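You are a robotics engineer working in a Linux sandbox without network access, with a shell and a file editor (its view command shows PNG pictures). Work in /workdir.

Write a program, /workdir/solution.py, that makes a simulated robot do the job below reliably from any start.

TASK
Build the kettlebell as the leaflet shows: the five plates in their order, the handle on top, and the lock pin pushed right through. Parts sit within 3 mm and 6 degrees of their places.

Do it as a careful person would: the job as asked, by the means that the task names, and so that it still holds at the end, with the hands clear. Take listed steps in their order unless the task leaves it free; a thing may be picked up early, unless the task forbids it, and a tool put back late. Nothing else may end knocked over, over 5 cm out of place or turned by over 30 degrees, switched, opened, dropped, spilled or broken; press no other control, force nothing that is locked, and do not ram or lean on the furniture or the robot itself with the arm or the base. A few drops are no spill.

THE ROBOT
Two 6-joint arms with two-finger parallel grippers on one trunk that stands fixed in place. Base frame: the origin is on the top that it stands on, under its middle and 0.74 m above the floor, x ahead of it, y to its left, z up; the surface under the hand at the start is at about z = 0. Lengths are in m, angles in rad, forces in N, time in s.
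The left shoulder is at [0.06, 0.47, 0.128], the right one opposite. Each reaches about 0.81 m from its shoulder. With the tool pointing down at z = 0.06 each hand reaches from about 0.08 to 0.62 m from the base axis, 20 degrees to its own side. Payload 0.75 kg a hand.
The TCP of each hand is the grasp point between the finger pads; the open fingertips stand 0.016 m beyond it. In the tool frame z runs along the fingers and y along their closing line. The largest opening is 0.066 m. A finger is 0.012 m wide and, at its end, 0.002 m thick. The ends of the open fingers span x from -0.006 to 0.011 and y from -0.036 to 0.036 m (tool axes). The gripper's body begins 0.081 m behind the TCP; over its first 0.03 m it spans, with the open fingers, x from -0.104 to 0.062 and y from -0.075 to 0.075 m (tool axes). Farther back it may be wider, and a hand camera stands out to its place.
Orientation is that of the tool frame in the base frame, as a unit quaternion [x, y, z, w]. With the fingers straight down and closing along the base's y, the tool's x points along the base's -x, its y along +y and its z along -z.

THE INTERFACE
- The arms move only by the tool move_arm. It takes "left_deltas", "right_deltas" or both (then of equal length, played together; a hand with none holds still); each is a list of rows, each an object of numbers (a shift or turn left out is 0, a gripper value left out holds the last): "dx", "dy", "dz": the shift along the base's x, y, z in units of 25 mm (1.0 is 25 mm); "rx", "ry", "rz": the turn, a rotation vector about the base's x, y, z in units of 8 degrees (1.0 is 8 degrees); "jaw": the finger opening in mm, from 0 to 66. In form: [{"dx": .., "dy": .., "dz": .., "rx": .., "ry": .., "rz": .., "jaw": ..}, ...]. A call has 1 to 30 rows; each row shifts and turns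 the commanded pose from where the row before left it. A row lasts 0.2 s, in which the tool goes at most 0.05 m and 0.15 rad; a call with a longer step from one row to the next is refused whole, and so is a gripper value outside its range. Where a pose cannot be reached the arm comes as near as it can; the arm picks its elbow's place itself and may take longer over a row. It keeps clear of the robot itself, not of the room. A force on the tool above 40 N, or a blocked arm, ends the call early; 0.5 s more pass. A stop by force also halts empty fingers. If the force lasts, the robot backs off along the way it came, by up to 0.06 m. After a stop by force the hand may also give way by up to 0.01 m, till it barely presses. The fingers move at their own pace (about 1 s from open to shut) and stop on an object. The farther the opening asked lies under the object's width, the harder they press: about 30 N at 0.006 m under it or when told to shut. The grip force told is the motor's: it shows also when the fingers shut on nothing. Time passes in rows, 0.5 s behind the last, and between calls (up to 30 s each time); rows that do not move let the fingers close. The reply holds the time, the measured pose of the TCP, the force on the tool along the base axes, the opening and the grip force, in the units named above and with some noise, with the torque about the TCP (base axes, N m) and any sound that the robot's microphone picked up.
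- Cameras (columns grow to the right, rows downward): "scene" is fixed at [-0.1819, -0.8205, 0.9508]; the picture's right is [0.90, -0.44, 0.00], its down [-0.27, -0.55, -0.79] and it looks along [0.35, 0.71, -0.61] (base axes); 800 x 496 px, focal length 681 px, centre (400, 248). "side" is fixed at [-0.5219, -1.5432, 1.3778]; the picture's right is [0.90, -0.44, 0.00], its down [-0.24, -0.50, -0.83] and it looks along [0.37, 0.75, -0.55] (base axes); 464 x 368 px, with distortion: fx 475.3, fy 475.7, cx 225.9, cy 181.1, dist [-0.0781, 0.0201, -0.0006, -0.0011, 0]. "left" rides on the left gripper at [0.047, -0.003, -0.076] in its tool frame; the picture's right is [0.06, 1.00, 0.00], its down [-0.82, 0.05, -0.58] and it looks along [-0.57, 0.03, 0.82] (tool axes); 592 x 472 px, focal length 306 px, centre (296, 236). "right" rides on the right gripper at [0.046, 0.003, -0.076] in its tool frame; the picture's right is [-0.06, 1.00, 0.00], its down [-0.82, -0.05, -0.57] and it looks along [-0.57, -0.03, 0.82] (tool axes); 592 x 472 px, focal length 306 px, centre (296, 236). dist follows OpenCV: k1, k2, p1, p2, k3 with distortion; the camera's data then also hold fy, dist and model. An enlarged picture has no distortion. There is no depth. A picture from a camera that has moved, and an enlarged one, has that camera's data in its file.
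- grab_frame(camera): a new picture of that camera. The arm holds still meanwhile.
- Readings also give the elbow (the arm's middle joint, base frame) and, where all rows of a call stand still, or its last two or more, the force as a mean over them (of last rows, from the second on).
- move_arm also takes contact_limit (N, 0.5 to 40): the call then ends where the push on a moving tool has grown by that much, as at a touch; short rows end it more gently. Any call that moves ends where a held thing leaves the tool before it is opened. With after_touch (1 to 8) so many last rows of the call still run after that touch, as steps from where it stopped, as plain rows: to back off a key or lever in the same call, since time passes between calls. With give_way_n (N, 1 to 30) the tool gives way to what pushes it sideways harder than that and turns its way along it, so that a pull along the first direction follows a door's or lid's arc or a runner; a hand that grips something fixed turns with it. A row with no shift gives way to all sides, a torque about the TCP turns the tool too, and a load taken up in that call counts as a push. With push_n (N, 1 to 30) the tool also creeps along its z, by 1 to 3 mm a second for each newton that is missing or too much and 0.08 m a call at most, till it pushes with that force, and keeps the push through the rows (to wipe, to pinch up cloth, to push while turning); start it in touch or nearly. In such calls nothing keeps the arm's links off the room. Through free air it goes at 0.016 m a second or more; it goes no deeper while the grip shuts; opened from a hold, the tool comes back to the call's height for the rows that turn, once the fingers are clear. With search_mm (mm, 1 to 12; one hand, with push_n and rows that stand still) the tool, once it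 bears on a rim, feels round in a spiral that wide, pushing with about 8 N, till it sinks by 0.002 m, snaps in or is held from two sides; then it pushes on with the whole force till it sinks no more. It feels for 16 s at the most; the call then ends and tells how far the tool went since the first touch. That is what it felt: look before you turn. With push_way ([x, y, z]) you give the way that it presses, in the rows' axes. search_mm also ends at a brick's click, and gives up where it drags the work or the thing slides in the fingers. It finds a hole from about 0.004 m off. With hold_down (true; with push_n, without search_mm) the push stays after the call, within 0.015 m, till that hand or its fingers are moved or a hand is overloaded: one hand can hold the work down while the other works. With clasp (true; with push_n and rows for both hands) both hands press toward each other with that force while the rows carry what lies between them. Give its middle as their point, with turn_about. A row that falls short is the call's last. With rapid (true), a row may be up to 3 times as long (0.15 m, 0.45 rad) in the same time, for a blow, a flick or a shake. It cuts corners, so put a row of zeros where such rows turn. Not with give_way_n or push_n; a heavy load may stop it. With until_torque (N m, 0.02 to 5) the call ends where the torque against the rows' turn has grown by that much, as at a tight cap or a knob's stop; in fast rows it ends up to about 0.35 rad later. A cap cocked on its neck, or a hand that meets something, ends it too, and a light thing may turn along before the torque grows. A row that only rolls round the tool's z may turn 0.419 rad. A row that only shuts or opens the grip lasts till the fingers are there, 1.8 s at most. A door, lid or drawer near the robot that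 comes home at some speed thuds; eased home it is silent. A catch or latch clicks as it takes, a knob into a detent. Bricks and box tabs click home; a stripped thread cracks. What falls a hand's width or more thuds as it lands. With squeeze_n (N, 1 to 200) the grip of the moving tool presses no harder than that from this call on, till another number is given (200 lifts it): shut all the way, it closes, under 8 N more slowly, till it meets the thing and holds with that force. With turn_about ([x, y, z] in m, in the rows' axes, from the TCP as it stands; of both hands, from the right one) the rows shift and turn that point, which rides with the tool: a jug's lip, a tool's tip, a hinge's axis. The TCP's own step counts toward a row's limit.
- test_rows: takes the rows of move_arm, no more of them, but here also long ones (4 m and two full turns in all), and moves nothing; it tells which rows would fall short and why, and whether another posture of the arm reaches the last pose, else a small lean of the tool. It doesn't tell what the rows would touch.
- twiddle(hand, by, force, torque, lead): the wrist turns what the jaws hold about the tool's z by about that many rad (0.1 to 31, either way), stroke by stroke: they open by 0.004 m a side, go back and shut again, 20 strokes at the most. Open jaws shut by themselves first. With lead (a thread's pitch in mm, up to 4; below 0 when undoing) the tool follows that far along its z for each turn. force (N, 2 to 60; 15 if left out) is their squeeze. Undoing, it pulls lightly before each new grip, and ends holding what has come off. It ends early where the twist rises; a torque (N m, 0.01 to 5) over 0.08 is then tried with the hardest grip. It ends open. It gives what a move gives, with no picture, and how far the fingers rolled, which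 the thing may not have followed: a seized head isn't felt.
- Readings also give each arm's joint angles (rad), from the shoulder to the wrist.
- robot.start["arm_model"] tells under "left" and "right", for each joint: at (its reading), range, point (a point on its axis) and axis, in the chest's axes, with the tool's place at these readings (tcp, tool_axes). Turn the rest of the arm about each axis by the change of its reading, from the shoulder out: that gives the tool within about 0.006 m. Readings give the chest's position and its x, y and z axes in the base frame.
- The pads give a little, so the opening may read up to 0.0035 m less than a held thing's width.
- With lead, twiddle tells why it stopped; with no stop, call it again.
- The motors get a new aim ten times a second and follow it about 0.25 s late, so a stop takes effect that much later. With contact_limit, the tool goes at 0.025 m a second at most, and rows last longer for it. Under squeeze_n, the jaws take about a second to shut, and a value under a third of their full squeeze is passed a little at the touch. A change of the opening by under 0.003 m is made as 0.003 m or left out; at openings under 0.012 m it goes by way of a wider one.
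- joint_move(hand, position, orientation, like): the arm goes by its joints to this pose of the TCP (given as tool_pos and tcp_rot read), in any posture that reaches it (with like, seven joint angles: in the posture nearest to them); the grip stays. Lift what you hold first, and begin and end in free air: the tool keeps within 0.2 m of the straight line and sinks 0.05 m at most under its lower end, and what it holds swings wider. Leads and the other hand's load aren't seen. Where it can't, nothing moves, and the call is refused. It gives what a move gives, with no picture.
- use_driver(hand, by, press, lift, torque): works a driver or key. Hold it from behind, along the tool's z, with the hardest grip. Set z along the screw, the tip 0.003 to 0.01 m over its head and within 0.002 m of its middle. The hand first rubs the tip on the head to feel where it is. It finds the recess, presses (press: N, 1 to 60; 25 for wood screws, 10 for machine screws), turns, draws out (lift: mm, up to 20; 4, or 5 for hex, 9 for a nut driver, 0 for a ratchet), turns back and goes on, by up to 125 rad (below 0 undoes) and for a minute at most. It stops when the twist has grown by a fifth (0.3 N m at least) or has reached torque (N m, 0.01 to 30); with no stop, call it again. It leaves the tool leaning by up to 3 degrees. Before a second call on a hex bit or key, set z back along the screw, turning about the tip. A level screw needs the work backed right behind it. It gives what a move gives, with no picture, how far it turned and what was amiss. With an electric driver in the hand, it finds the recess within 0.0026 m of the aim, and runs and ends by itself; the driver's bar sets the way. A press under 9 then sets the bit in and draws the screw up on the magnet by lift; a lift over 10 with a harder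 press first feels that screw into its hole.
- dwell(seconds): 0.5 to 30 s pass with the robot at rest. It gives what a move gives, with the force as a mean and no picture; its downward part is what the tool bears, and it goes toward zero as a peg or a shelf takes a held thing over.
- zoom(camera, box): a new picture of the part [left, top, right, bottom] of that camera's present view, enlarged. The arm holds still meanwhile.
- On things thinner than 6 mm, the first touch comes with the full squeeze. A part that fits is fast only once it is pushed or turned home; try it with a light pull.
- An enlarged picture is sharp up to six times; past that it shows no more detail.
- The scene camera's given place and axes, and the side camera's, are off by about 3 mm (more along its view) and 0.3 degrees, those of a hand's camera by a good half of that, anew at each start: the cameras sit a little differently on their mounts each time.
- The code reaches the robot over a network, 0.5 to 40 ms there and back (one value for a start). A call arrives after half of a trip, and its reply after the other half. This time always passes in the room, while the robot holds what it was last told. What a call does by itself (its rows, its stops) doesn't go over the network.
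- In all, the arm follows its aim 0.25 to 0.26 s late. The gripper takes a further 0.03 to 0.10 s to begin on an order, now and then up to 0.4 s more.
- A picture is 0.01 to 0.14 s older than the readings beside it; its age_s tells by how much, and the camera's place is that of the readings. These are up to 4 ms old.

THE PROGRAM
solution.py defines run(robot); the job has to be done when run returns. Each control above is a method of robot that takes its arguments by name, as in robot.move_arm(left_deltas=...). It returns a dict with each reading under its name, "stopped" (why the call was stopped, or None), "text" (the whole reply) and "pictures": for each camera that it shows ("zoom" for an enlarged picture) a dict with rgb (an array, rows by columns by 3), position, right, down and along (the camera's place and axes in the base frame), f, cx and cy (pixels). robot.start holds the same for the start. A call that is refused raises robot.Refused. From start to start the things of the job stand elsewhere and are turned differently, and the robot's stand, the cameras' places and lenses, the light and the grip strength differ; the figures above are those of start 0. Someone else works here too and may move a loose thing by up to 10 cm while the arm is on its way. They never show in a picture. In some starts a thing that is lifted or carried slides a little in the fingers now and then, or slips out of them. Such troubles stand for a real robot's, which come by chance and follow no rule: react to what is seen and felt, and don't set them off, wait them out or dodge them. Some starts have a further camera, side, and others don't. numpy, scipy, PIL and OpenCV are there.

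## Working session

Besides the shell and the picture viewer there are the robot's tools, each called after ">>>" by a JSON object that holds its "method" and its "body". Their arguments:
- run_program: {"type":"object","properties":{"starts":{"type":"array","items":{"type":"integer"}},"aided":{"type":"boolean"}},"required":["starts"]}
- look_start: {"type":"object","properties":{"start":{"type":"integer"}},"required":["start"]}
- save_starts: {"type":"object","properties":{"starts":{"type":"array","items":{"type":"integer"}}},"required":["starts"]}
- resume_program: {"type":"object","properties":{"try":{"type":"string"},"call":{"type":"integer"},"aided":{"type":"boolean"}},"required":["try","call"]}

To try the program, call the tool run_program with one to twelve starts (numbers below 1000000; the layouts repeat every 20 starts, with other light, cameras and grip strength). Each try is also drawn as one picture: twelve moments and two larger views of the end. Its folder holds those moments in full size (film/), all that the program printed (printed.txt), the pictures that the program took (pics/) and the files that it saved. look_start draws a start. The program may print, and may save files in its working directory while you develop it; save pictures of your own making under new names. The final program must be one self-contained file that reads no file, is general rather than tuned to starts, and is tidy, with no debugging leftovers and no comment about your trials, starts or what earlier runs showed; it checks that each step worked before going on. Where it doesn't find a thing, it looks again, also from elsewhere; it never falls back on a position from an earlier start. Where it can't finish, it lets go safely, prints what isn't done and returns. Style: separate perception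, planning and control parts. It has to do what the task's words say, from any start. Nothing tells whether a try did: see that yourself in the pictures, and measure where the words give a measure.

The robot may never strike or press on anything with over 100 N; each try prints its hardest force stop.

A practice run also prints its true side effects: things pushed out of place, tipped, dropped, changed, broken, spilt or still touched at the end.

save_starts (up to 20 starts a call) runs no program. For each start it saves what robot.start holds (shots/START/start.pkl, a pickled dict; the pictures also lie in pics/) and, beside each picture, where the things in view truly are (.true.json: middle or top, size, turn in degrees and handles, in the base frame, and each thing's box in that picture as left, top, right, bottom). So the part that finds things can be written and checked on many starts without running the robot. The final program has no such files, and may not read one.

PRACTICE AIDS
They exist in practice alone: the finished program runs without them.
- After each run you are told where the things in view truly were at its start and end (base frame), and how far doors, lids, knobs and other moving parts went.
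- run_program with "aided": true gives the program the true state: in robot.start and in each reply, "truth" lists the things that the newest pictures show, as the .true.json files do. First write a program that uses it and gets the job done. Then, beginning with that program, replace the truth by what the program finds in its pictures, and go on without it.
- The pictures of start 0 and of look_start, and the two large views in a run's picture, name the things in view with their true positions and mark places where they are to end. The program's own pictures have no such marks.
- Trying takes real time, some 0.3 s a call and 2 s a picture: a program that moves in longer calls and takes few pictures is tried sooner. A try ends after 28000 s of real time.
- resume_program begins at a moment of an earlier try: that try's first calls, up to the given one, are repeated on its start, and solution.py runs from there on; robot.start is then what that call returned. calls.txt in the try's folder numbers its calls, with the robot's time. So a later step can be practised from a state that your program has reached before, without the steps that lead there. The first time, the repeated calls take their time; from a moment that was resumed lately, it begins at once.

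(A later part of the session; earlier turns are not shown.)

```bash
cd /workdir; cat src/a_base.py src/b_shapes.py
```

```text
"""Builds the kettlebell: five plates and the handle go over the post, the pin locks them."""
import copy
import functools
import itertools
from dataclasses import dataclass, field, replace

import cv2
import numpy as np
from scipy.ndimage import gaussian_filter1d
from scipy.spatial import ConvexHull
from scipy.spatial.distance import cdist
from scipy.spatial.transform import Rotation

MM = 0.001
DEG = np.pi / 180
X, Y, Z = np.eye(3)
import sys  # dev
np.set_printoptions(precision=1, suppress=True, linewidth=250)  # dev
LOG = []  # dev
def log(*a): print(*a, file=LOG[0] if LOG else sys.stdout)  # dev
def dump(*a): pass  # dev
def six(T): return np.r_[T[:3, 3] * 1000, np.degrees(rotvec(T))]  # dev
def st6(s): return np.r_[s[:3] * 1000, np.degrees(s[3:])]  # dev


# ----------------------------------------------------------------------------------------------
# Geometry: poses are 4 x 4 matrices
# ----------------------------------------------------------------------------------------------

def pose(position=(0, 0, 0), rotation=None):
    result = np.eye(4)
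    result[:3, 3] = position
    if rotation is not None:
        result[:3, :3] = rotation
    return result


def turn(rotvec):
    return cv2.Rodrigues(np.asarray(rotvec, float))[0]


def rotvec(matrix):
    return Rotation.from_matrix(matrix[:3, :3]).as_rotvec()


def spin(axis, angle):
    return pose(rotation=turn(np.asarray(axis) * angle))


def inv(frame):
    return pose(-frame[:3, :3].T @ frame[:3, 3], frame[:3, :3].T)


def apply(frame, points):
    return np.asarray(points) @ frame[:3, :3].T + frame[:3, 3]


def shifted(frame, shift):
    return pose(frame[:3, 3] + shift, frame[:3, :3])


def nudged(frame, step):
    """The frame shifted by step[:3] and turned about its own origin by step[3:]."""
    return pose(frame[:3, 3] + step[:3], turn(step[3:]) @ frame[:3, :3])


def step_between(start, end):
    return np.r_[end[:3, 3] - start[:3, 3], rotvec(end[:3, :3] @ start[:3, :3].T)]


def gap_between(start, end):
    """Distance and angle between two poses."""
    step = step_between(start, end)
    return np.linalg.norm(step[:3]), np.linalg.norm(step[3:])


def unit(vector):
    return vector / np.maximum(np.linalg.norm(vector, axis=-1, keepdims=True), 1e-12)


def heading(frame):
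    return np.arctan2(frame[1, 0], frame[0, 0])


def standing(x, y, yaw, z=0.0):
    return pose((x, y, z), turn(Z * yaw))


def tilt_of(frame):
    return np.arccos(np.clip(frame[2, 2], -1, 1))


# ----------------------------------------------------------------------------------------------
# Shapes of the parts
# ----------------------------------------------------------------------------------------------

class Solid:
    """A convex piece of a part. Its tone names the picture channel in which its outline shows."""

    def __init__(self, vertices, tone=None):
        hull = ConvexHull(vertices)
        self.vertices = hull.points[hull.vertices]
        self.planes = np.unique(np.round(hull.equations, 5), axis=0)
        self.middle = self.vertices.mean(axis=0)
        self.radius = np.linalg.norm(self.vertices - self.middle, axis=1).max()
        self.tone = tone

    def entry(self, origin, rays, margin):
        """For rays origin + s * ray: the s at which each enters the solid, else infinity."""
        slope = rays @ self.planes[:, :3].T
        room = margin - self.planes[:, 3] - self.planes[:, :3] @ origin
        s = room / np.where(np.abs(slope) < 1e-12, 1e-12, slope)
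        enter = np.where(slope < 0, s, -np.inf).max(axis=1)
        leave = np.where(slope >= 0, s, np.inf).min(axis=1)
        return np.where((enter < leave) & (leave > 0), enter, np.inf)

    def distance(self, points):
        return (points @ self.planes[:, :3].T + self.planes[:, 3]).max(axis=1)


@dataclass
class Rim:
    """The edge of a hole, seen while the face that it lies in is turned to the camera."""
    points: np.ndarray
    facing: np.ndarray
    tone: str


@dataclass
class Shape:
    solids: list
    rims: list = field(default_factory=list)


def rounded_rectangle(length, width, radius, z, facets=5):
    arc = np.linspace(0, np.pi / 2, facets + 1)
    corner = np.c_[length / 2 - radius + radius * np.cos(arc), width / 2 - radius + radius * np.sin(arc)]
    ring = np.vstack([corner, corner[::-1] * (-1, 1), -corner, corner[::-1] * (1, -1)])
    return np.c_[ring, np.full(len(ring), z)]


def rounded_block(length, width, radius, bottom, top, edge, tone):
    rings = []
    for angle in np.linspace(0, np.pi / 2, 3):
        inset, drop = edge * (1 - np.cos(angle)), edge * (1 - np.sin(angle))
        for z in (bottom + drop, top - drop):
            rings.append(rounded_rectangle(length - 2 * inset, width - 2 * inset, radius - inset, z))
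    return Solid(np.vstack(rings) * MM, tone)


def circle(centre, axis, radius, facets=24):
    u = unit(np.cross(axis, Y if abs(axis[1]) < 0.9 else X))
    angles = np.linspace(0, 2 * np.pi, facets, endpoint=False)[:, None]
    return np.asarray(centre) + radius * (np.cos(angles) * u + np.sin(angles) * np.cross(axis, u))


def lathed(profile, tone):
    """A solid round the x axis from (x, radius) pairs."""
    return Solid(np.vstack([circle(X * x, X, radius) for x, radius in profile]) * MM, tone)


def tube(path, radius, tone):
    path = np.asarray(path, float)
    ways = unit(np.diff(path, axis=0))
    tangents = unit(np.vstack([ways[:1], ways[:-1] + ways[1:], ways[-1:]]))
    rings = [circle(point, tangent, radius) for point, tangent in zip(path, tangents)]
    return [Solid(np.vstack(pair) * MM, tone) for pair in zip(rings, rings[1:])]


def box(low, high):
    return Solid(np.array(list(itertools.product(*zip(low, high)))) * MM)


ORDER = ("teal", "yellow", "red", "yellow", "teal", "handle", "pin")  # as the leaflet shows
PLATE_LENGTHS = {"teal": 112, "yellow": 128, "red": 138}
MASSES = {"teal": 0.49, "yellow": 0.57, "red": 0.62, "handle": 0.45, "pin": 0.05}  # kg
PLATE_THICKNESS = 13 * MM
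BASE_TOP, POST_TOP = 22 * MM, 116 * MM
BAR_HEIGHT, CROSS_HOLE = 105 * MM, 14 * MM
KNOB_LENGTH, SHAFT_LENGTH = 29 * MM, 64 * MM


def plate_shape(colour):
    return Shape([rounded_block(PLATE_LENGTHS[colour], 56, 16.8, 0, 13, 2.7, colour)])


def base_shape():
    foot = rounded_block(104, 76, 21.8, 1.8, 22, 2.8, "dark")
    post = rounded_block(20.1, 20.1, 3.2, 19, 116, 3.15, "steel")
    return Shape([foot, post], [Rim(circle((0, 10 * s, 102), Y, 5) * MM, s * Y, "light") for s in (1, -1)])


def handle_shape():
    half = [(37.1, 24), (62.3, 57.2), (65.3, 62.7), (66.4, 68.9), (66.6, 81.7), (65.3, 91.8), (61, 99.1),
            (53.9, 103.5), (43.7, 104.9)]
    path = [(x, 0, z) for x, z in half] + [(-x, 0, z) for x, z in half[::-1]]
    block = rounded_block(98.3, 56, 14.1, 0, 28.1, 3.1, "dark")
    return Shape([block] + tube(path, 12.5, "dark"))


def pin_shape():
    """The origin is where the shaft leaves the knob; x points to the tip."""
    knob = lathed([(-29, 8.2), (-28.2, 10.1), (-26.3, 11), (0, 11)], "orange")
    return Shape([knob, lathed([(0, 4), (59.9, 4), (64, 2)], "steel")])


def leaflet_shape():
    """The origin is the middle of the board's lower edge; it leans back along x."""
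    board = [(x + d, y, z) for x, z in ((0, 0), (147, 265)) for y in (-210, 210) for d in (0, 2)]
    prop = [(x, y, z) for x, z in ((10, 0), (193, 0), (140, 230)) for y in (-205, 205)]
    return Shape([Solid(np.array(board) * MM, "light"), Solid(np.array(prop) * MM)])


def column(*discs):
    return Solid(np.vstack([circle(centre, Z, radius, 12) for centre, radius in discs]) * MM)


def pedestal_shape():
    """The foot of an arm."""
    flange = [(x, y, z) for a, b in ((102, 43), (43, 102)) for x in (a, -a) for y in (b, -b) for z in (0, 9)]
    return Shape([Solid(np.array(flange) * MM), column(((0, 0, 0), 74), ((0, 0, 170), 74)),
                  box((-215, -55, 0), (0, 55, 62))])


def trunk_shape():
    return Shape([column(((0, 0, 0), 47), ((0, 0, 100), 47)), column(((0, 0, 90), 30), ((-150, 0, 600), 35))])


SHAPES = {**{colour: plate_shape(colour) for colour in PLATE_LENGTHS},
          "base": base_shape(), "handle": handle_shape(), "pin": pin_shape(), "leaflet": leaflet_shape(),
          "trunk": trunk_shape(), "pedestal": pedestal_shape(), "cradle": Shape([box((0, -22, 0), (43, 22, 15))]),
          "fence": Shape([box((0, -900, 0), (300, 900, 270))])}  # stands in for the leaflet till that is found


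@dataclass(eq=False)
class Thing:
    kind: str
    frame: np.ndarray
    doubt: float = 0.0  # how far off its place may be

    @property
    def body(self):
        return SHAPES[self.kind], self.frame

    @property
    def place(self):
        return self.frame[:3, 3]


def likenesses(kind, frame):
    """The frames in which a part looks and fits the same."""
    if kind == "pin":
        return [frame @ spin(X, roll) for roll in np.arange(-75, 76, 15) * DEG]
    return [frame, frame @ spin(Z, np.pi)]


def most_alike(kind, frame, other):
    return min(likenesses(kind, frame), key=lambda alike: gap_between(alike, other)[1])


def lowest(kind, frame):
    return min(apply(frame, solid.vertices)[:, 2].min() for solid in SHAPES[kind].solids)


def stance(kind, roll=0, pitch=0):
    """A part tipped by these angles (degrees) and resting on the table, with its origin above (0, 0)."""
    frame = spin(Y, pitch * DEG) @ spin(X, roll * DEG)
    return shifted(frame, -Z * lowest(kind, frame))


def usual_stance(kind):
    """How a thing is laid out: upright, and the pin with its tip raised by the cradle."""
    return stance(kind, pitch=-13) if kind == "pin" else np.eye(4)


def odd_stances(kind):
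    """How a part may lie after a fall: propped on other things, it may be tipped any way."""
    most_roll = {"pin": 0, "handle": 180}.get(kind, 90)
    return [stance(kind, roll, pitch) for pitch in (0, 12, -12, 28, -28, 46, -46, 64, -64, 82, -82)
            for roll in np.linspace(0, most_roll, 1 + round(most_roll * np.cos(pitch * DEG) / 17))]


def finger_shape(opening):
    """Both fingers in the tool frame."""
    corners = np.array([(-6, 0, 16), (7, 0, 16), (-6, 3, 16), (7, 3, 16), (-18, 17, -18), (18, 17, -18),
                        (-31, 3, -52), (29, 3, -52), (-31, 28, -52), (29, 28, -52),
                        (-24, 4, -80), (22, 4, -80), (-24, 30, -80), (22, 30, -80)]) * MM
    return Shape([Solid((corners + Y * opening / 2) * (1, side, 1)) for side in (1, -1)])


OPEN = 66 * MM
PALM = Shape([box((-24, -77, -108), (24, 77, -80)), box((-42, -35, -240), (34, 35, -100)),
              box((-120, -27, -150), (-40, 27, -100)), box((20, -13, -98), (63, 13, -70))])
```

```bash
cd /workdir; cat src/c_track.py src/d_find.py
```

```text
# ----------------------------------------------------------------------------------------------
# Perception: pictures, and the fit of a part's outline to the edges in them
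# ----------------------------------------------------------------------------------------------

# Mixes of red, green and blue that fall from the inside of an outline to its outside.
TONES = {
    "teal": (-1.0, 0.55, 0.45), "yellow": (0.7, 0.3, -1.0), "red": (1.0, -0.55, -0.45),
    "orange": (1.0, -0.2, -0.8), "dark": (-0.33, -0.34, -0.33), "light": (0.33, 0.34, 0.33),
}


class View:
    """A picture with its camera; `frame` takes camera coordinates to the base frame."""

    def __init__(self, picture):
        axes = np.array([picture["right"], picture["down"], picture["along"]]).T
        self.frame = pose(picture["position"], Rotation.from_matrix(axes).as_matrix())
        self.f = float(picture["f"])
        self.centre = np.array([picture["cx"], picture["cy"]], float)
        self.rgb = np.asarray(picture["rgb"], np.float32)
        self.size = np.array(self.rgb.shape[1::-1])
        self.blockers = []
        self.hsv = None

    @property
    def eye(self):
        return self.frame[:3, 3]

    def pixels(self, points):
        """Where points given in camera coordinates show."""
        return self.centre + self.f * points[..., :2] / np.maximum(points[..., 2:], 1e-3)

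    def project(self, points):
        return self.pixels(apply(inv(self.frame), points))

    def inside(self, pixels, border=0):
        return ((pixels > border) & (pixels < self.size - border)).all(axis=-1)

    def sample(self, pixels):
        grid = (pixels - 0.5).astype(np.float32)
        return cv2.remap(self.rgb, grid[..., 0], grid[..., 1], cv2.INTER_LINEAR, borderMode=cv2.BORDER_REPLICATE)


@dataclass
class Outline:
    """Points along a part's visible edges (part frame), with the outward way in the picture."""
    points: np.ndarray
    normals: np.ndarray
    tones: np.ndarray

    def only(self, keep):
        return Outline(self.points[keep], self.normals[keep], self.tones[keep])


def along_ring(ring, view, in_camera, spacing):
    """Evenly spaced points on a closed convex ring and their outward normals in the picture."""
    closed = np.vstack([ring, ring[:1]])
    way = np.r_[0, np.cumsum(np.linalg.norm(np.diff(closed, axis=0), axis=1))]
    count = max(16, int(way[-1] / spacing))
    at = (np.arange(count) + 0.5) * way[-1] / count
    points = np.c_[tuple(np.interp(at, way, closed[:, i]) for i in range(3))]
    corners = view.pixels(apply(in_camera, closed))
    sides = np.diff(corners, axis=0)
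    sense = np.sign(np.sum(corners[:-1, 0] * sides[:, 1] - corners[:-1, 1] * sides[:, 0]))
    normals = unit(np.c_[sides[:, 1], -sides[:, 0]]) * sense
    return points, normals[np.searchsorted(way, at) - 1]


def hidden(viewpoint, points, blockers, margin):
    """Which points (base frame) lie behind one of the (shape, pose) blockers."""
    result = np.zeros(len(points), bool)
    for shape, frame in blockers:
        eye = apply(inv(frame), viewpoint)
        rays = apply(inv(frame), points) - eye
        for solid in shape.solids:
            result |= solid.entry(eye, rays, margin) < 1
    return result


def outline_of(shape, frame, view, blockers=()):
    in_camera = inv(view.frame) @ frame
    eye = inv(in_camera)[:3, 3]
    spacing = np.clip(4 * np.linalg.norm(eye) / view.f, 0.5 * MM, 6 * MM)
    points, normals, tones, owners = [np.zeros((0, 3))], [np.zeros((0, 2))], [], []
    for index, solid in enumerate(shape.solids):
        corners = apply(in_camera, solid.vertices)
        if solid.tone is None or corners[:, 2].min() < 5 * MM:
            continue
        hull = cv2.convexHull(view.pixels(corners).astype(np.float32), returnPoints=False)[:, 0]
        ring, outward = along_ring(solid.vertices[hull], view, in_camera, spacing)
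        points.append(ring), normals.append(outward)
        tones += [solid.tone] * len(ring)
        owners += [index] * len(ring)
    for rim in shape.rims:
        if unit(eye - rim.points.mean(axis=0)) @ rim.facing > 0.25:
            ring, outward = along_ring(rim.points, view, in_camera, spacing / 2)
            points.append(ring), normals.append(-outward)
            tones += [rim.tone] * len(ring)
            owners += [-1] * len(ring)
    outline = Outline(np.vstack(points), np.vstack(normals), np.array(tones))
    keep = view.inside(view.pixels(apply(in_camera, outline.points)), 3)
    outline, owners = outline.only(keep), np.array(owners, int)[keep]
    keep = ~hidden(view.eye, apply(frame, outline.points), [*view.blockers, *blockers], 1.5 * MM)
    rays = outline.points - eye
    short_of_face = 1 - 2 * MM / np.linalg.norm(rays, axis=1)
    for index, solid in enumerate(shape.solids):
        entry = solid.entry(eye, rays, 0.3 * MM)
        merges = (outline.tones == solid.tone) & (owners >= 0) & np.isfinite(entry)
        keep &= (owners == index) | ~(merges | (entry < short_of_face))
    return outline.only(keep)


def find_edges(view, pixels, outline, reach):
    """Offset along each normal to the best edge within reach, and how strong that edge is."""
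    offsets = np.arange(-reach - 3, reach + 3.1, 0.5)
    colours = view.sample(pixels[:, None] + offsets[:, None] * outline.normals[:, None])
    slopes = -gaussian_filter1d(colours, 1.8, axis=1, order=1, mode="nearest") * 2
    mixes = np.array([TONES.get(tone, TONES["light"]) for tone in outline.tones]).reshape(-1, 3)
    fall = np.einsum("nkc,nc->nk", slopes, mixes)
    steel = outline.tones == "steel"
    fall[steel] = np.linalg.norm(slopes[steel], axis=2) / np.sqrt(3)
    peaks = (fall >= np.roll(fall, 1, axis=1)) & (fall > np.roll(fall, -1, axis=1)) & (np.abs(offsets) <= reach)
    inner = np.roll(colours - colours.mean(axis=2, keepdims=True), 4, axis=1)
    right_hue = np.einsum("nkc,nc->nk", unit(inner), unit(mixes)) > np.cos(30 * DEG)
    peaks &= right_hue | (np.abs(mixes.sum(axis=1, keepdims=True)) > 0.5)
    score = np.where(peaks, np.sqrt(np.maximum(fall, 0)) * (1 - 0.5 * (offsets / reach) ** 2), 0)
    best = np.clip(score.argmax(axis=1), 1, len(offsets) - 2)
    rows = np.arange(len(best))
    before, peak, after = fall[rows, best - 1], fall[rows, best], fall[rows, best + 1]
    fraction = (before - after) / np.minimum(2 * (before - 2 * peak + after), -1e-6)
    return offsets[best] + 0.5 * np.clip(fraction, -1, 1), np.where(score[rows, best] > 0, peak, 0)


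@dataclass
class Fit:
    frame: np.ndarray
    total: int  # points of the outline that are in view
    count: int  # those of them that lie on an edge
    spread: np.ndarray = None  # covariance of a step of the pose

    @property
    def support(self):
        return self.count / max(self.total, 1)

    @property
    def merit(self):
        return self.support ** 2 * np.sqrt(self.count)


def edge_equations(shape, frame, view, blockers, reach, edges=None):
    """Finds the edges near a posed shape. Gives its outline, the edges' places and their weights."""
    outline = outline_of(shape, frame, view, blockers)
    if len(outline.points) == 0:
        return outline, np.zeros((0, 2)), np.zeros(0)
    pixels = view.project(apply(frame, outline.points))
    offsets, strength = find_edges(view, pixels, outline, reach)
    return outline, pixels + offsets[:, None] * outline.normals, np.clip((strength - 1.0) / 4.0, 0, 1)


def misses(frame, view, outline, edges):
    """How far the edges lie from the outline (pixels), and its change with a step of the pose."""
    world = apply(frame, outline.points)
    camera = apply(inv(view.frame), world)
    miss = np.sum((edges - view.pixels(camera)) * outline.normals, axis=1)
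    slant = np.sum(outline.normals * camera[:, :2], axis=1) / camera[:, 2]
    gradient = (np.c_[outline.normals, -slant] * view.f / camera[:, 2:]) @ view.frame[:3, :3].T
    return miss, np.c_[gradient, np.cross(world - frame[:3, 3], gradient)]


def fit_pose(pieces, guess, views, slack, reaches=(12, 6, 3, 2), blockers=()):
    """Fits a rigid group of (shape, pose in the group) pieces to the edges in the views.

    slack: how far the pose may be from the guess, as six standard deviations (m and rad, base axes).
    """
    frame, stiffness = guess, np.diag(1 / np.square(slack))
    for reach in reaches:
        found = []
        for view, (index, (shape, place)) in itertools.product(views, enumerate(pieces)):
            others = [(s, frame @ p) for i, (s, p) in enumerate(pieces) if i != index]
            outline, edges, weights = edge_equations(shape, frame @ place, view, [*blockers, *others], reach)
            outline.points = apply(place, outline.points)
            found.append((view, outline, edges, weights))
        weights = np.concatenate([f[3] for f in found])
        if len(weights) < 12:
            return Fit(frame, 0, 0)
        for width in np.geomspace(reach, max(reach / 3, 0.8), 5):
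            miss, slope = (np.concatenate(a) for a in zip(*(misses(frame, *f[:3]) for f in found)))
            weight = weights / (1 + (miss / width) ** 2) ** 2 / max(1.0, width) ** 2
            normal = slope.T @ (slope * weight[:, None]) + stiffness
            pull = slope.T @ (weight * miss) - stiffness @ step_between(guess, frame)
            frame = nudged(frame, np.linalg.solve(normal, pull))
    on_edge = (np.abs(miss) < 1.2) & (weights > 0.1)
    return Fit(frame, len(on_edge), int(on_edge.sum()), np.linalg.inv(normal))


# ----------------------------------------------------------------------------------------------
# Perception: finding the parts
# ----------------------------------------------------------------------------------------------

WORK_AREA = ((-0.09, 0.72), (-0.58, 0.62))
ON_TABLE = np.array([20 * MM, 20 * MM, 5 * MM, 1 * DEG, 1 * DEG, 10 * DEG])
TUMBLED = np.array([20 * MM, 20 * MM, 12 * MM, 10 * DEG, 10 * DEG, 10 * DEG])
ALL_ROUND = np.arange(0, 360, 15) * DEG


@functools.lru_cache(maxsize=None)
def area_grid(spacing):
    xs, ys = (np.arange(low, high, spacing) for low, high in WORK_AREA)
    return np.array([(x, y, 0.0) for x in xs for y in ys])


def balanced_hsv(view):
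    """Hue in degrees, saturation, and brightness as a multiple of the bare table's."""
    if view.hsv is None:
        pixels = view.project(area_grid(0.02))
        pixels = pixels[view.inside(pixels)].astype(int)
        colours = view.rgb[pixels[:, 1], pixels[:, 0]] if len(pixels) > 30 else view.rgb.reshape(-1, 3)[::97]
        grey = colours[np.ptp(colours, axis=1) < 0.27 * colours.max(axis=1) + 1]
        level = grey.mean(axis=1)
        bright = level > 0.55 * np.percentile(level, 90)
        white = np.median(grey[bright], axis=0)
        view.hsv = cv2.cvtColor(cv2.GaussianBlur(view.rgb / white, (0, 0), 0.7).astype(np.float32), cv2.COLOR_RGB2HSV)
    return view.hsv


def colour_mask(view, kind):
    hue, saturation, value = np.moveaxis(balanced_hsv(view), 2, 0)
    if kind in ("base", "handle"):
        return (value < 0.62) & (saturation < 0.4)
    if kind == "leaflet":
        return (value > 1.12) & (saturation < 0.25)
    middle, width, least = {"teal": (178, 22, 0.33), "yellow": (45, 11, 0.55), "red": (0, 11, 0.45),
                            "pin": (21, 10, 0.55)}[kind]
    return (np.abs((hue - middle + 180) % 360 - 180) < width) & (saturation > least) & (value > 0.25)


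def open_mask(view, blockers):
    """Pixels that none of the blockers covers."""
    covered = np.zeros(view.rgb.shape[:2], np.uint8)
    for shape, frame in [*view.blockers, *blockers]:
        for solid in shape.solids:
            corners = apply(inv(view.frame) @ frame, solid.vertices)
            if corners[:, 2].max() > 0.01:
                cv2.fillConvexPoly(covered, cv2.convexHull(view.pixels(corners).astype(np.int32)), 1)
    return covered == 0


def probes(kind):
    """Points that lie within a part, and points beside it, in the part's frame."""
    if kind in PLATE_LENGTHS:
        length = PLATE_LENGTHS[kind]
        inner = [(x, y, 8) for x in np.linspace(-length / 2 + 9, length / 2 - 9, 6) for y in (-19, 19)]
        outer = rounded_rectangle(length + 26, 82, 28, 6, 2)
    elif kind == "base":
        inner = [(x, y, 12) for x in (-42, -20, 20, 42) for y in (-28, 0, 28)]
        outer = rounded_rectangle(140, 112, 40, 10, 2)
    elif kind == "handle":
        inner = [solid.middle / MM for solid in SHAPES[kind].solids[1:]] + [(-22, 0, 105), (22, 0, 105)]
        inner += [(x, y, 14) for x in (-38, 0, 38) for y in (-18, 18)]
        outer = [(x, y, z) for x, z in ((-98, 85), (98, 85), (-72, 10), (72, 10)) for y in (-15, 15)]
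        outer += [(x, 0, z) for x in (-30, 0, 30) for z in (68, 136)] + [(0, -50, 5), (0, 50, 5)]
    elif kind == "pin":
        inner = [(x, y, 0) for x in (-23, -14, -5) for y in (-5, 5)]
        outer = [(x, y, 0) for x in (-24, -4) for y in (-22, 22)] + [(-42, 0, 0), (14, 0, 0)]
    else:
        def on_board(pairs):
            return [(0.485 * up, across, 0.875 * up) for across, up in pairs]
        across, ups = np.linspace(-190, 190, 9), np.linspace(20, 280, 6)
        inner = on_board([(a, u) for a in across for u in (12, 292)] + [(a, u) for a in (-200, 200) for u in ups])
        outer = on_board([(a, 320) for a in across] + [(a, u) for a in (-228, 228) for u in ups])
        outer += [(-18, a, 0) for a in across]
    return np.array(inner) * MM, np.array(outer) * MM


def probe_scores(view, mask, clear, inner, outer):
    """How well the probes of each candidate (first axis) agree with the colour mask."""
    shares = []
    for points in (inner, outer):
        pixels = view.project(points)
        columns, rows = np.moveaxis(np.clip(pixels, 0, view.size - 1).astype(int), -1, 0)
        seen = view.inside(pixels) & clear[rows, columns]
        shares.append(((mask[rows, columns] & seen).sum(axis=-1), seen.sum(axis=-1), points.shape[-2]))
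    (hits, seen, total), (stray, seen_beside, total_beside) = shares
    return (hits / np.maximum(seen, 0.6 * total) * np.minimum(1, 2.5 * seen_beside / total_beside)
            - stray / np.maximum(seen_beside, 1))


def matches(kind, rest, view, mask, clear):
    """(score, pose) for the few places where a part that rests in a certain way agrees best with a colour mask."""
    inner, outer = probes(kind)
    places = area_grid({"pin": 5 * MM, "leaflet": 12 * MM}.get(kind, 8 * MM))
    if kind == "leaflet":
        places, yaws = places[places[:, 0] > 0.25], np.arange(-24, 25, 4) * DEG
    else:
        spots = Z * apply(rest, SHAPES[kind].solids[0].middle) + np.array([0 * X, X, -X, Y, -Y]) * 16 * MM
        pixels = view.project(places[:, None] + spots)
        columns, rows = np.moveaxis(np.clip(pixels, 0, view.size - 1).astype(int), -1, 0)
        places, yaws = places[(mask[rows, columns] & clear[rows, columns] & view.inside(pixels)).any(axis=1)], ALL_ROUND
    if len(places) == 0:
        return []
    rests = [spin(Z, yaw) @ rest for yaw in yaws]
    scores = np.array([probe_scores(view, mask, clear, places[:, None] + apply(turned, inner),
                                    places[:, None] + apply(turned, outer)) for turned in rests])
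    found = []
    while len(found) < 4 and scores.max() > 0.45:
        yaw, place = np.unravel_index(scores.argmax(), scores.shape)
        found.append((scores.max(), shifted(rests[yaw], places[place])))
        scores[:, np.linalg.norm(places - places[place], axis=1) < 0.04] = 0
    return found


def candidates(kind, rests, view, blockers):
    """Rough poses of a kind of part that rests in one of some ways, the likeliest first."""
    mask, clear = colour_mask(view, kind), open_mask(view, blockers)
    found = [match for rest in rests for match in matches(kind, rest, view, mask, clear)]
    return [frame for _, frame in sorted(found, key=lambda match: -match[0])]


def visible_probes(kind, frame, view, blockers, margin=0.0):
    """The pixels of those probes within a part that a view shows."""
    points = apply(frame, probes(kind)[0])
    pixels = view.project(points)
    return pixels[view.inside(pixels, 4) & ~hidden(view.eye, points, [*view.blockers, *blockers], margin)].astype(int)


def colour_share(kind, frame, view, blockers):
    """Share of the visible probes within the part that have its colour; 1 where too few show to tell."""
    pixels = visible_probes(kind, frame, view, blockers)
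    return colour_mask(view, kind)[pixels[:, 1], pixels[:, 0]].mean() if len(pixels) >= 3 else 1.0


def reaches_for(view, place, off_by):
    """Shrinking distances (pixels) within which to seek the edges of a thing that may be so far off."""
    reach = np.clip(off_by * view.f / np.linalg.norm(place - view.eye), 5, 40)
    return np.round(np.geomspace(reach, 2, 2 + int(np.log2(reach))))


def refine(kind, guess, view, blockers=(), slack=ON_TABLE, off_by=10 * MM):
    """The part's pose near the guess, or None where the picture doesn't bear it out."""
    fit = fit_pose([(SHAPES[kind], np.eye(4))], guess, [view], slack, reaches_for(view, guess[:3, 3], off_by), blockers)
    enough = fit.support > (0.5 if kind == "leaflet" else 0.65) and fit.count >= 20
    return fit if enough and colour_share(kind, fit.frame, view, blockers) > 0.7 else None


def pin_guesses(frame, view, blockers):
    """The knob alone doesn't tell where the pin points: the turns about it that meet the most edges."""
    def edge_share(guess):
        weights = edge_equations(SHAPES["pin"], guess, view, blockers, 5)[2]
        return weights.sum() / max(len(weights), 1)
    knob = pose(apply(frame, -X * KNOB_LENGTH / 2))
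    return sorted((knob @ spin(Z, yaw) @ inv(knob) @ frame for yaw in ALL_ROUND), key=edge_share)[-6:]


def best_of(fits):
    return max(filter(None, fits), key=lambda fit: fit.support, default=None)


def best_fit(kind, guesses, view, blockers, **options):
    return best_of(refine(kind, guess, view, blockers, **options) for guess in guesses)


def fits_from(kind, guesses, view, blockers, slack):
    """The fits that a view bears out, one for each guess at most."""
    fits = [best_fit(kind, pin_guesses(guess, view, blockers) if kind == "pin" else [guess], view, blockers, slack=slack)
            for guess in guesses]
    return [fit for fit in fits if fit and len(visible_probes(kind, fit.frame, view, blockers)) >= 3]


def likelihood(kind, fit):
    """A fit's merit; a part that lies level is likelier than one that is tipped."""
    return fit.merit * (1.0 if kind == "pin" or tilt_of(fit.frame) < 3 * DEG else 0.85)


def sight_base(view, expected, blockers):
    """The base as a hand's camera shows it while that camera's pose is still some degrees off."""
    slack = np.array([30 * MM, 30 * MM, 15 * MM, 5 * DEG, 5 * DEG, 10 * DEG])
    best = refine("base", expected, view, blockers, slack, 5 * MM)
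    if best is None or best.support < 0.93:
        near = [most_alike("base", guess, expected) for guess in candidates("base", [np.eye(4)], view, blockers)
                if gap_between(guess, expected)[0] < 0.09]
        leaning = [nudged(guess, np.r_[0, 0, 0, lean * 4 * DEG]) for guess in near for lean in (0 * X, X, -X, Y, -Y)]
        best = best_of([best, best_fit("base", leaning, view, blockers, slack=slack, off_by=12 * MM)])
    return best if best and best.support > 0.85 and best.count > 60 else None


def sight_kettlebell(views, kettlebell, blockers):
    """The pose of the base with the parts that are on it, wherever it stands now; or None."""
    base, top = kettlebell[0].frame, kettlebell[-1]
    tops = [most_alike(top.kind, guess, top.frame)
            for view in views for guess in candidates(top.kind, [pose(Z * top.place)], view, [])]
    pieces = [(SHAPES[thing.kind], inv(base) @ thing.frame) for thing in kettlebell]
    fits = [fit_pose(pieces, guess @ inv(top.frame) @ base, views, ON_TABLE,
                     reaches_for(views[0], guess[:3, 3], 10 * MM), blockers) for guess in [top.frame, *tops]]
    log('    kettlebell', len(views), [(st6(step_between(base, f.frame)), round(f.support, 2), f.count) for f in sorted(fits, key=lambda f: -f.merit)[:3]])  # dev
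    best = max(fits, key=lambda fit: fit.merit)
    return standing(*best.frame[:2, 3], heading(best.frame)) if best.support > 0.5 and best.count > 40 else None


def plain_to_see(thing, view, blockers):
    """Whether a view would show most of a thing, and large enough to tell."""
    pixels = visible_probes(thing.kind, thing.frame, view, blockers, 4 * MM)
    return (len(pixels) > 0.8 * len(probes(thing.kind)[0])
            and np.ptp(pixels, axis=0).max() > (12 if thing.kind == "pin" else 35))


def doubt_at(view, place):
    """How far off a view may locate a thing on the table."""
    ray = place - view.eye
    return 0.015 * (ray @ ray) / abs(ray[2])


def grounded(kind, frame):
    """The pose shifted onto the table, where the part is seen in it or just above it."""
    height = lowest(kind, frame)
    return shifted(frame, -Z * height) if height < 7 * MM else frame


class Inventory:
    """What is known to be on the table."""

    def __init__(self, shoulders):
        self.base, self.loose, self.built = None, [], []
        self.tumbled = None  # the kind of a part that may have fallen
        self.fixtures = [Thing("trunk", np.eye(4))] + [Thing("pedestal", pose(at * (1, 1, 0))) for at in shoulders]

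    @property
    def kettlebell(self):
        return [self.base, *self.built] if self.base else []

    def bodies(self, but=None):
        return [thing.body for thing in self.fixtures + self.loose + self.kettlebell if thing is not but]

    def move_kettlebell(self, base):
        move = base @ inv(self.base.frame)
        for thing in self.kettlebell:
            thing.frame = move @ thing.frame

    @property
    def anchor(self):
        """The piece of the kettlebell by which the next part is lined up."""
        return next((thing for thing in self.built if thing.kind == "handle"), self.base)

    def build_in(self, thing, frame):
        self.loose.remove(thing)
        self.built.append(Thing(thing.kind, frame))
        self.tumbled = None

    def of_kind(self, kind):
        return [thing for thing in self.loose if thing.kind == kind]

    def lacks(self, kind):
        wanted = ORDER[len(self.built):].count(kind) if kind in ORDER else 1
        return len(self.of_kind(kind)) < wanted

    def outdated(self, thing, view):
        """Whether a view tells better where a thing is, or shows that it has gone."""
        others = self.bodies(thing)
        if thing.kind == "leaflet" or not plain_to_see(thing, view, others):
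            return False
        return (doubt_at(view, thing.place) < max(thing.doubt, 8 * MM)
                or colour_share(thing.kind, thing.frame, view, others) < 0.3)

    def update(self, view, target=None):
        """Corrects the things that the view shows, forgets those that have gone and adds new ones."""
        for kind in sorted(("leaflet", "handle", "pin", *PLATE_LENGTHS), key=lambda kind: kind != self.tumbled):
            outdated = [thing for thing in self.of_kind(kind) if thing is target or self.outdated(thing, view)]
            self.loose = [thing for thing in self.loose if thing not in outdated]
            for fit in self.detect(kind, view, [thing.frame for thing in outdated]) if self.lacks(kind) else ():
                thing = Thing(kind, grounded(kind, fit.frame), doubt_at(view, fit.frame[:3, 3]))
                if self.lacks(kind) and self.is_new(thing, view):
                    self.admit(thing)

    def detect(self, kind, view, known):
        """Fits of a kind of part to one view, the likeliest first. known: poses to try as well."""
        blockers = self.bodies()
        fits = fits_from(kind, candidates(kind, [usual_stance(kind)], view, blockers) + known, view, blockers, ON_TABLE)
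        if kind == self.tumbled:
            on_stack = pose(Z * (BASE_TOP + len(self.built) * PLATE_THICKNESS))
            guesses = candidates(kind, odd_stances(kind) + [on_stack], view, self.lookalikes(kind))
            guesses = itertools.islice((guess for guess in guesses if self.has_room(kind, guess, 20 * MM)), 30)
            fits += fits_from(kind, [*guesses, *known], view, blockers, TUMBLED)
            fits = [fit for fit in fits if self.has_room(kind, fit.frame, 5 * MM + doubt_at(view, fit.frame[:3, 3]))]
        return sorted(fits, key=lambda fit: -likelihood(kind, fit))

    def lookalikes(self, kind):
        """The bodies of the known things that have the colour of a kind of part."""
        kinds = ("handle", "base", "trunk", "pedestal") if kind == "handle" else (kind,)
        return [thing.body for thing in self.fixtures + self.loose + self.kettlebell if thing.kind in kinds]

    def has_room(self, kind, frame, leeway):
        """Whether a part can be at that pose without being in the table, the robot or the kettlebell."""
        solid = [thing.body for thing in self.fixtures + self.kettlebell]
        return min(lowest(kind, frame), clearance(kind, frame, solid)) > -leeway

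    def is_new(self, thing, view):
        """Whether a thing is more than a second reading of one that is known."""
        alike, shown = self.of_kind(thing.kind), visible_probes(thing.kind, thing.frame, view, self.bodies())
        apart = open_mask(view, [other.body for other in alike])[shown[:, 1], shown[:, 0]]
        return (apart.sum() >= max(3, len(shown) / 2)
                and all(np.linalg.norm(thing.place - other.place) > 0.025 for other in alike))

    def admit(self, thing):
        self.loose.append(thing)
        if thing.kind == "pin" and self.tumbled != "pin":
            cradle = Thing("cradle", standing(*thing.place[:2], heading(thing.frame)))
            self.fixtures = [other for other in self.fixtures if other.kind != "cradle"] + [cradle]


# ----------------------------------------------------------------------------------------------
# Perception: where a part is against the kettlebell
# ----------------------------------------------------------------------------------------------

ARM_SLACK = np.r_[[1.0 * MM] * 3, [0.3 * DEG] * 3]
GRIP_SLACK = np.r_[[5 * MM] * 3, [5 * DEG] * 3]
SHAPE_ERROR = np.r_[[0.15 * MM] * 3, [0.1 * DEG] * 3]


def carried_over(spread, lever):
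    """The covariance of a rigid step, as it shows at a point that far from its origin."""
    shift = np.eye(6)
    shift[:3, 3:] = np.cross(np.eye(3), lever).T
    return shift @ spread @ shift.T


def slipped_poses(frame, tool):
    """Poses into which a held part may have slid between the fingers."""
    held = inv(tool) @ frame
    return [tool @ pose(shift) @ spin(Y, swing * DEG) @ held
            for shift in (0 * X, 6 * MM * Z, 10 * MM * X, -10 * MM * X) for swing in (0, 12, -12, 28, -28, 48, -48)]


def sight_anchor(anchor, view, blockers):
    """Where a view shows a piece of the kettlebell whose pose is known: that tells the camera's error."""
    return fit_pose([(SHAPES[anchor.kind], np.eye(4))], anchor.frame, [view], 2 * ARM_SLACK,
                    reaches_for(view, anchor.place, 3 * MM), blockers)


def realigned(view, anchor, fit, place):
    """The view with its camera's error taken out, and the covariance of what is left of it at some place."""
    if fit.support < 0.8 or fit.count < 60:
        return view, np.diag(ARM_SLACK ** 2)
    view, move, ray = copy.copy(view), anchor.frame @ inv(fit.frame), unit(place - view.eye)
    view.frame, view.blockers = move @ view.frame, [(shape, move @ frame) for shape, frame in view.blockers]
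    spread = carried_over(fit.spread, place - anchor.place)
    spread[:3, :3] += np.outer(ray, ray) * (0.8 * MM) ** 2
    return view, spread


def sight_part(kind, guess, slack, view, blockers, tool):
    """A part's pose near the guess, or None. tool: the pose of a hand in which it may have slid."""
    fit = best_of(refine(kind, guess, view, blockers, slack, off_by) for off_by in (2 * MM, 5 * MM))
    if (fit is None or fit.support < 0.85) and tool is not None:
        guesses = slipped_poses(guess, tool) + ([fit.frame] if fit else [])
        fit = best_fit(kind, guesses, view, blockers, slack=slack, off_by=6 * MM)
    return fit


def blend(fits):
    """The pose that several fits of it agree on best, or None if all of them failed."""
    fits = [fit for fit in fits if fit]
    if not fits:
        return None
    first, weights = fits[0].frame, [np.linalg.inv(fit.spread) / (1 + 100 * (1 - fit.support) ** 2) for fit in fits]
    pull = sum(weight @ step_between(first, fit.frame) for weight, fit in zip(weights, fits))
    return nudged(first, np.linalg.solve(sum(weights), pull))
```

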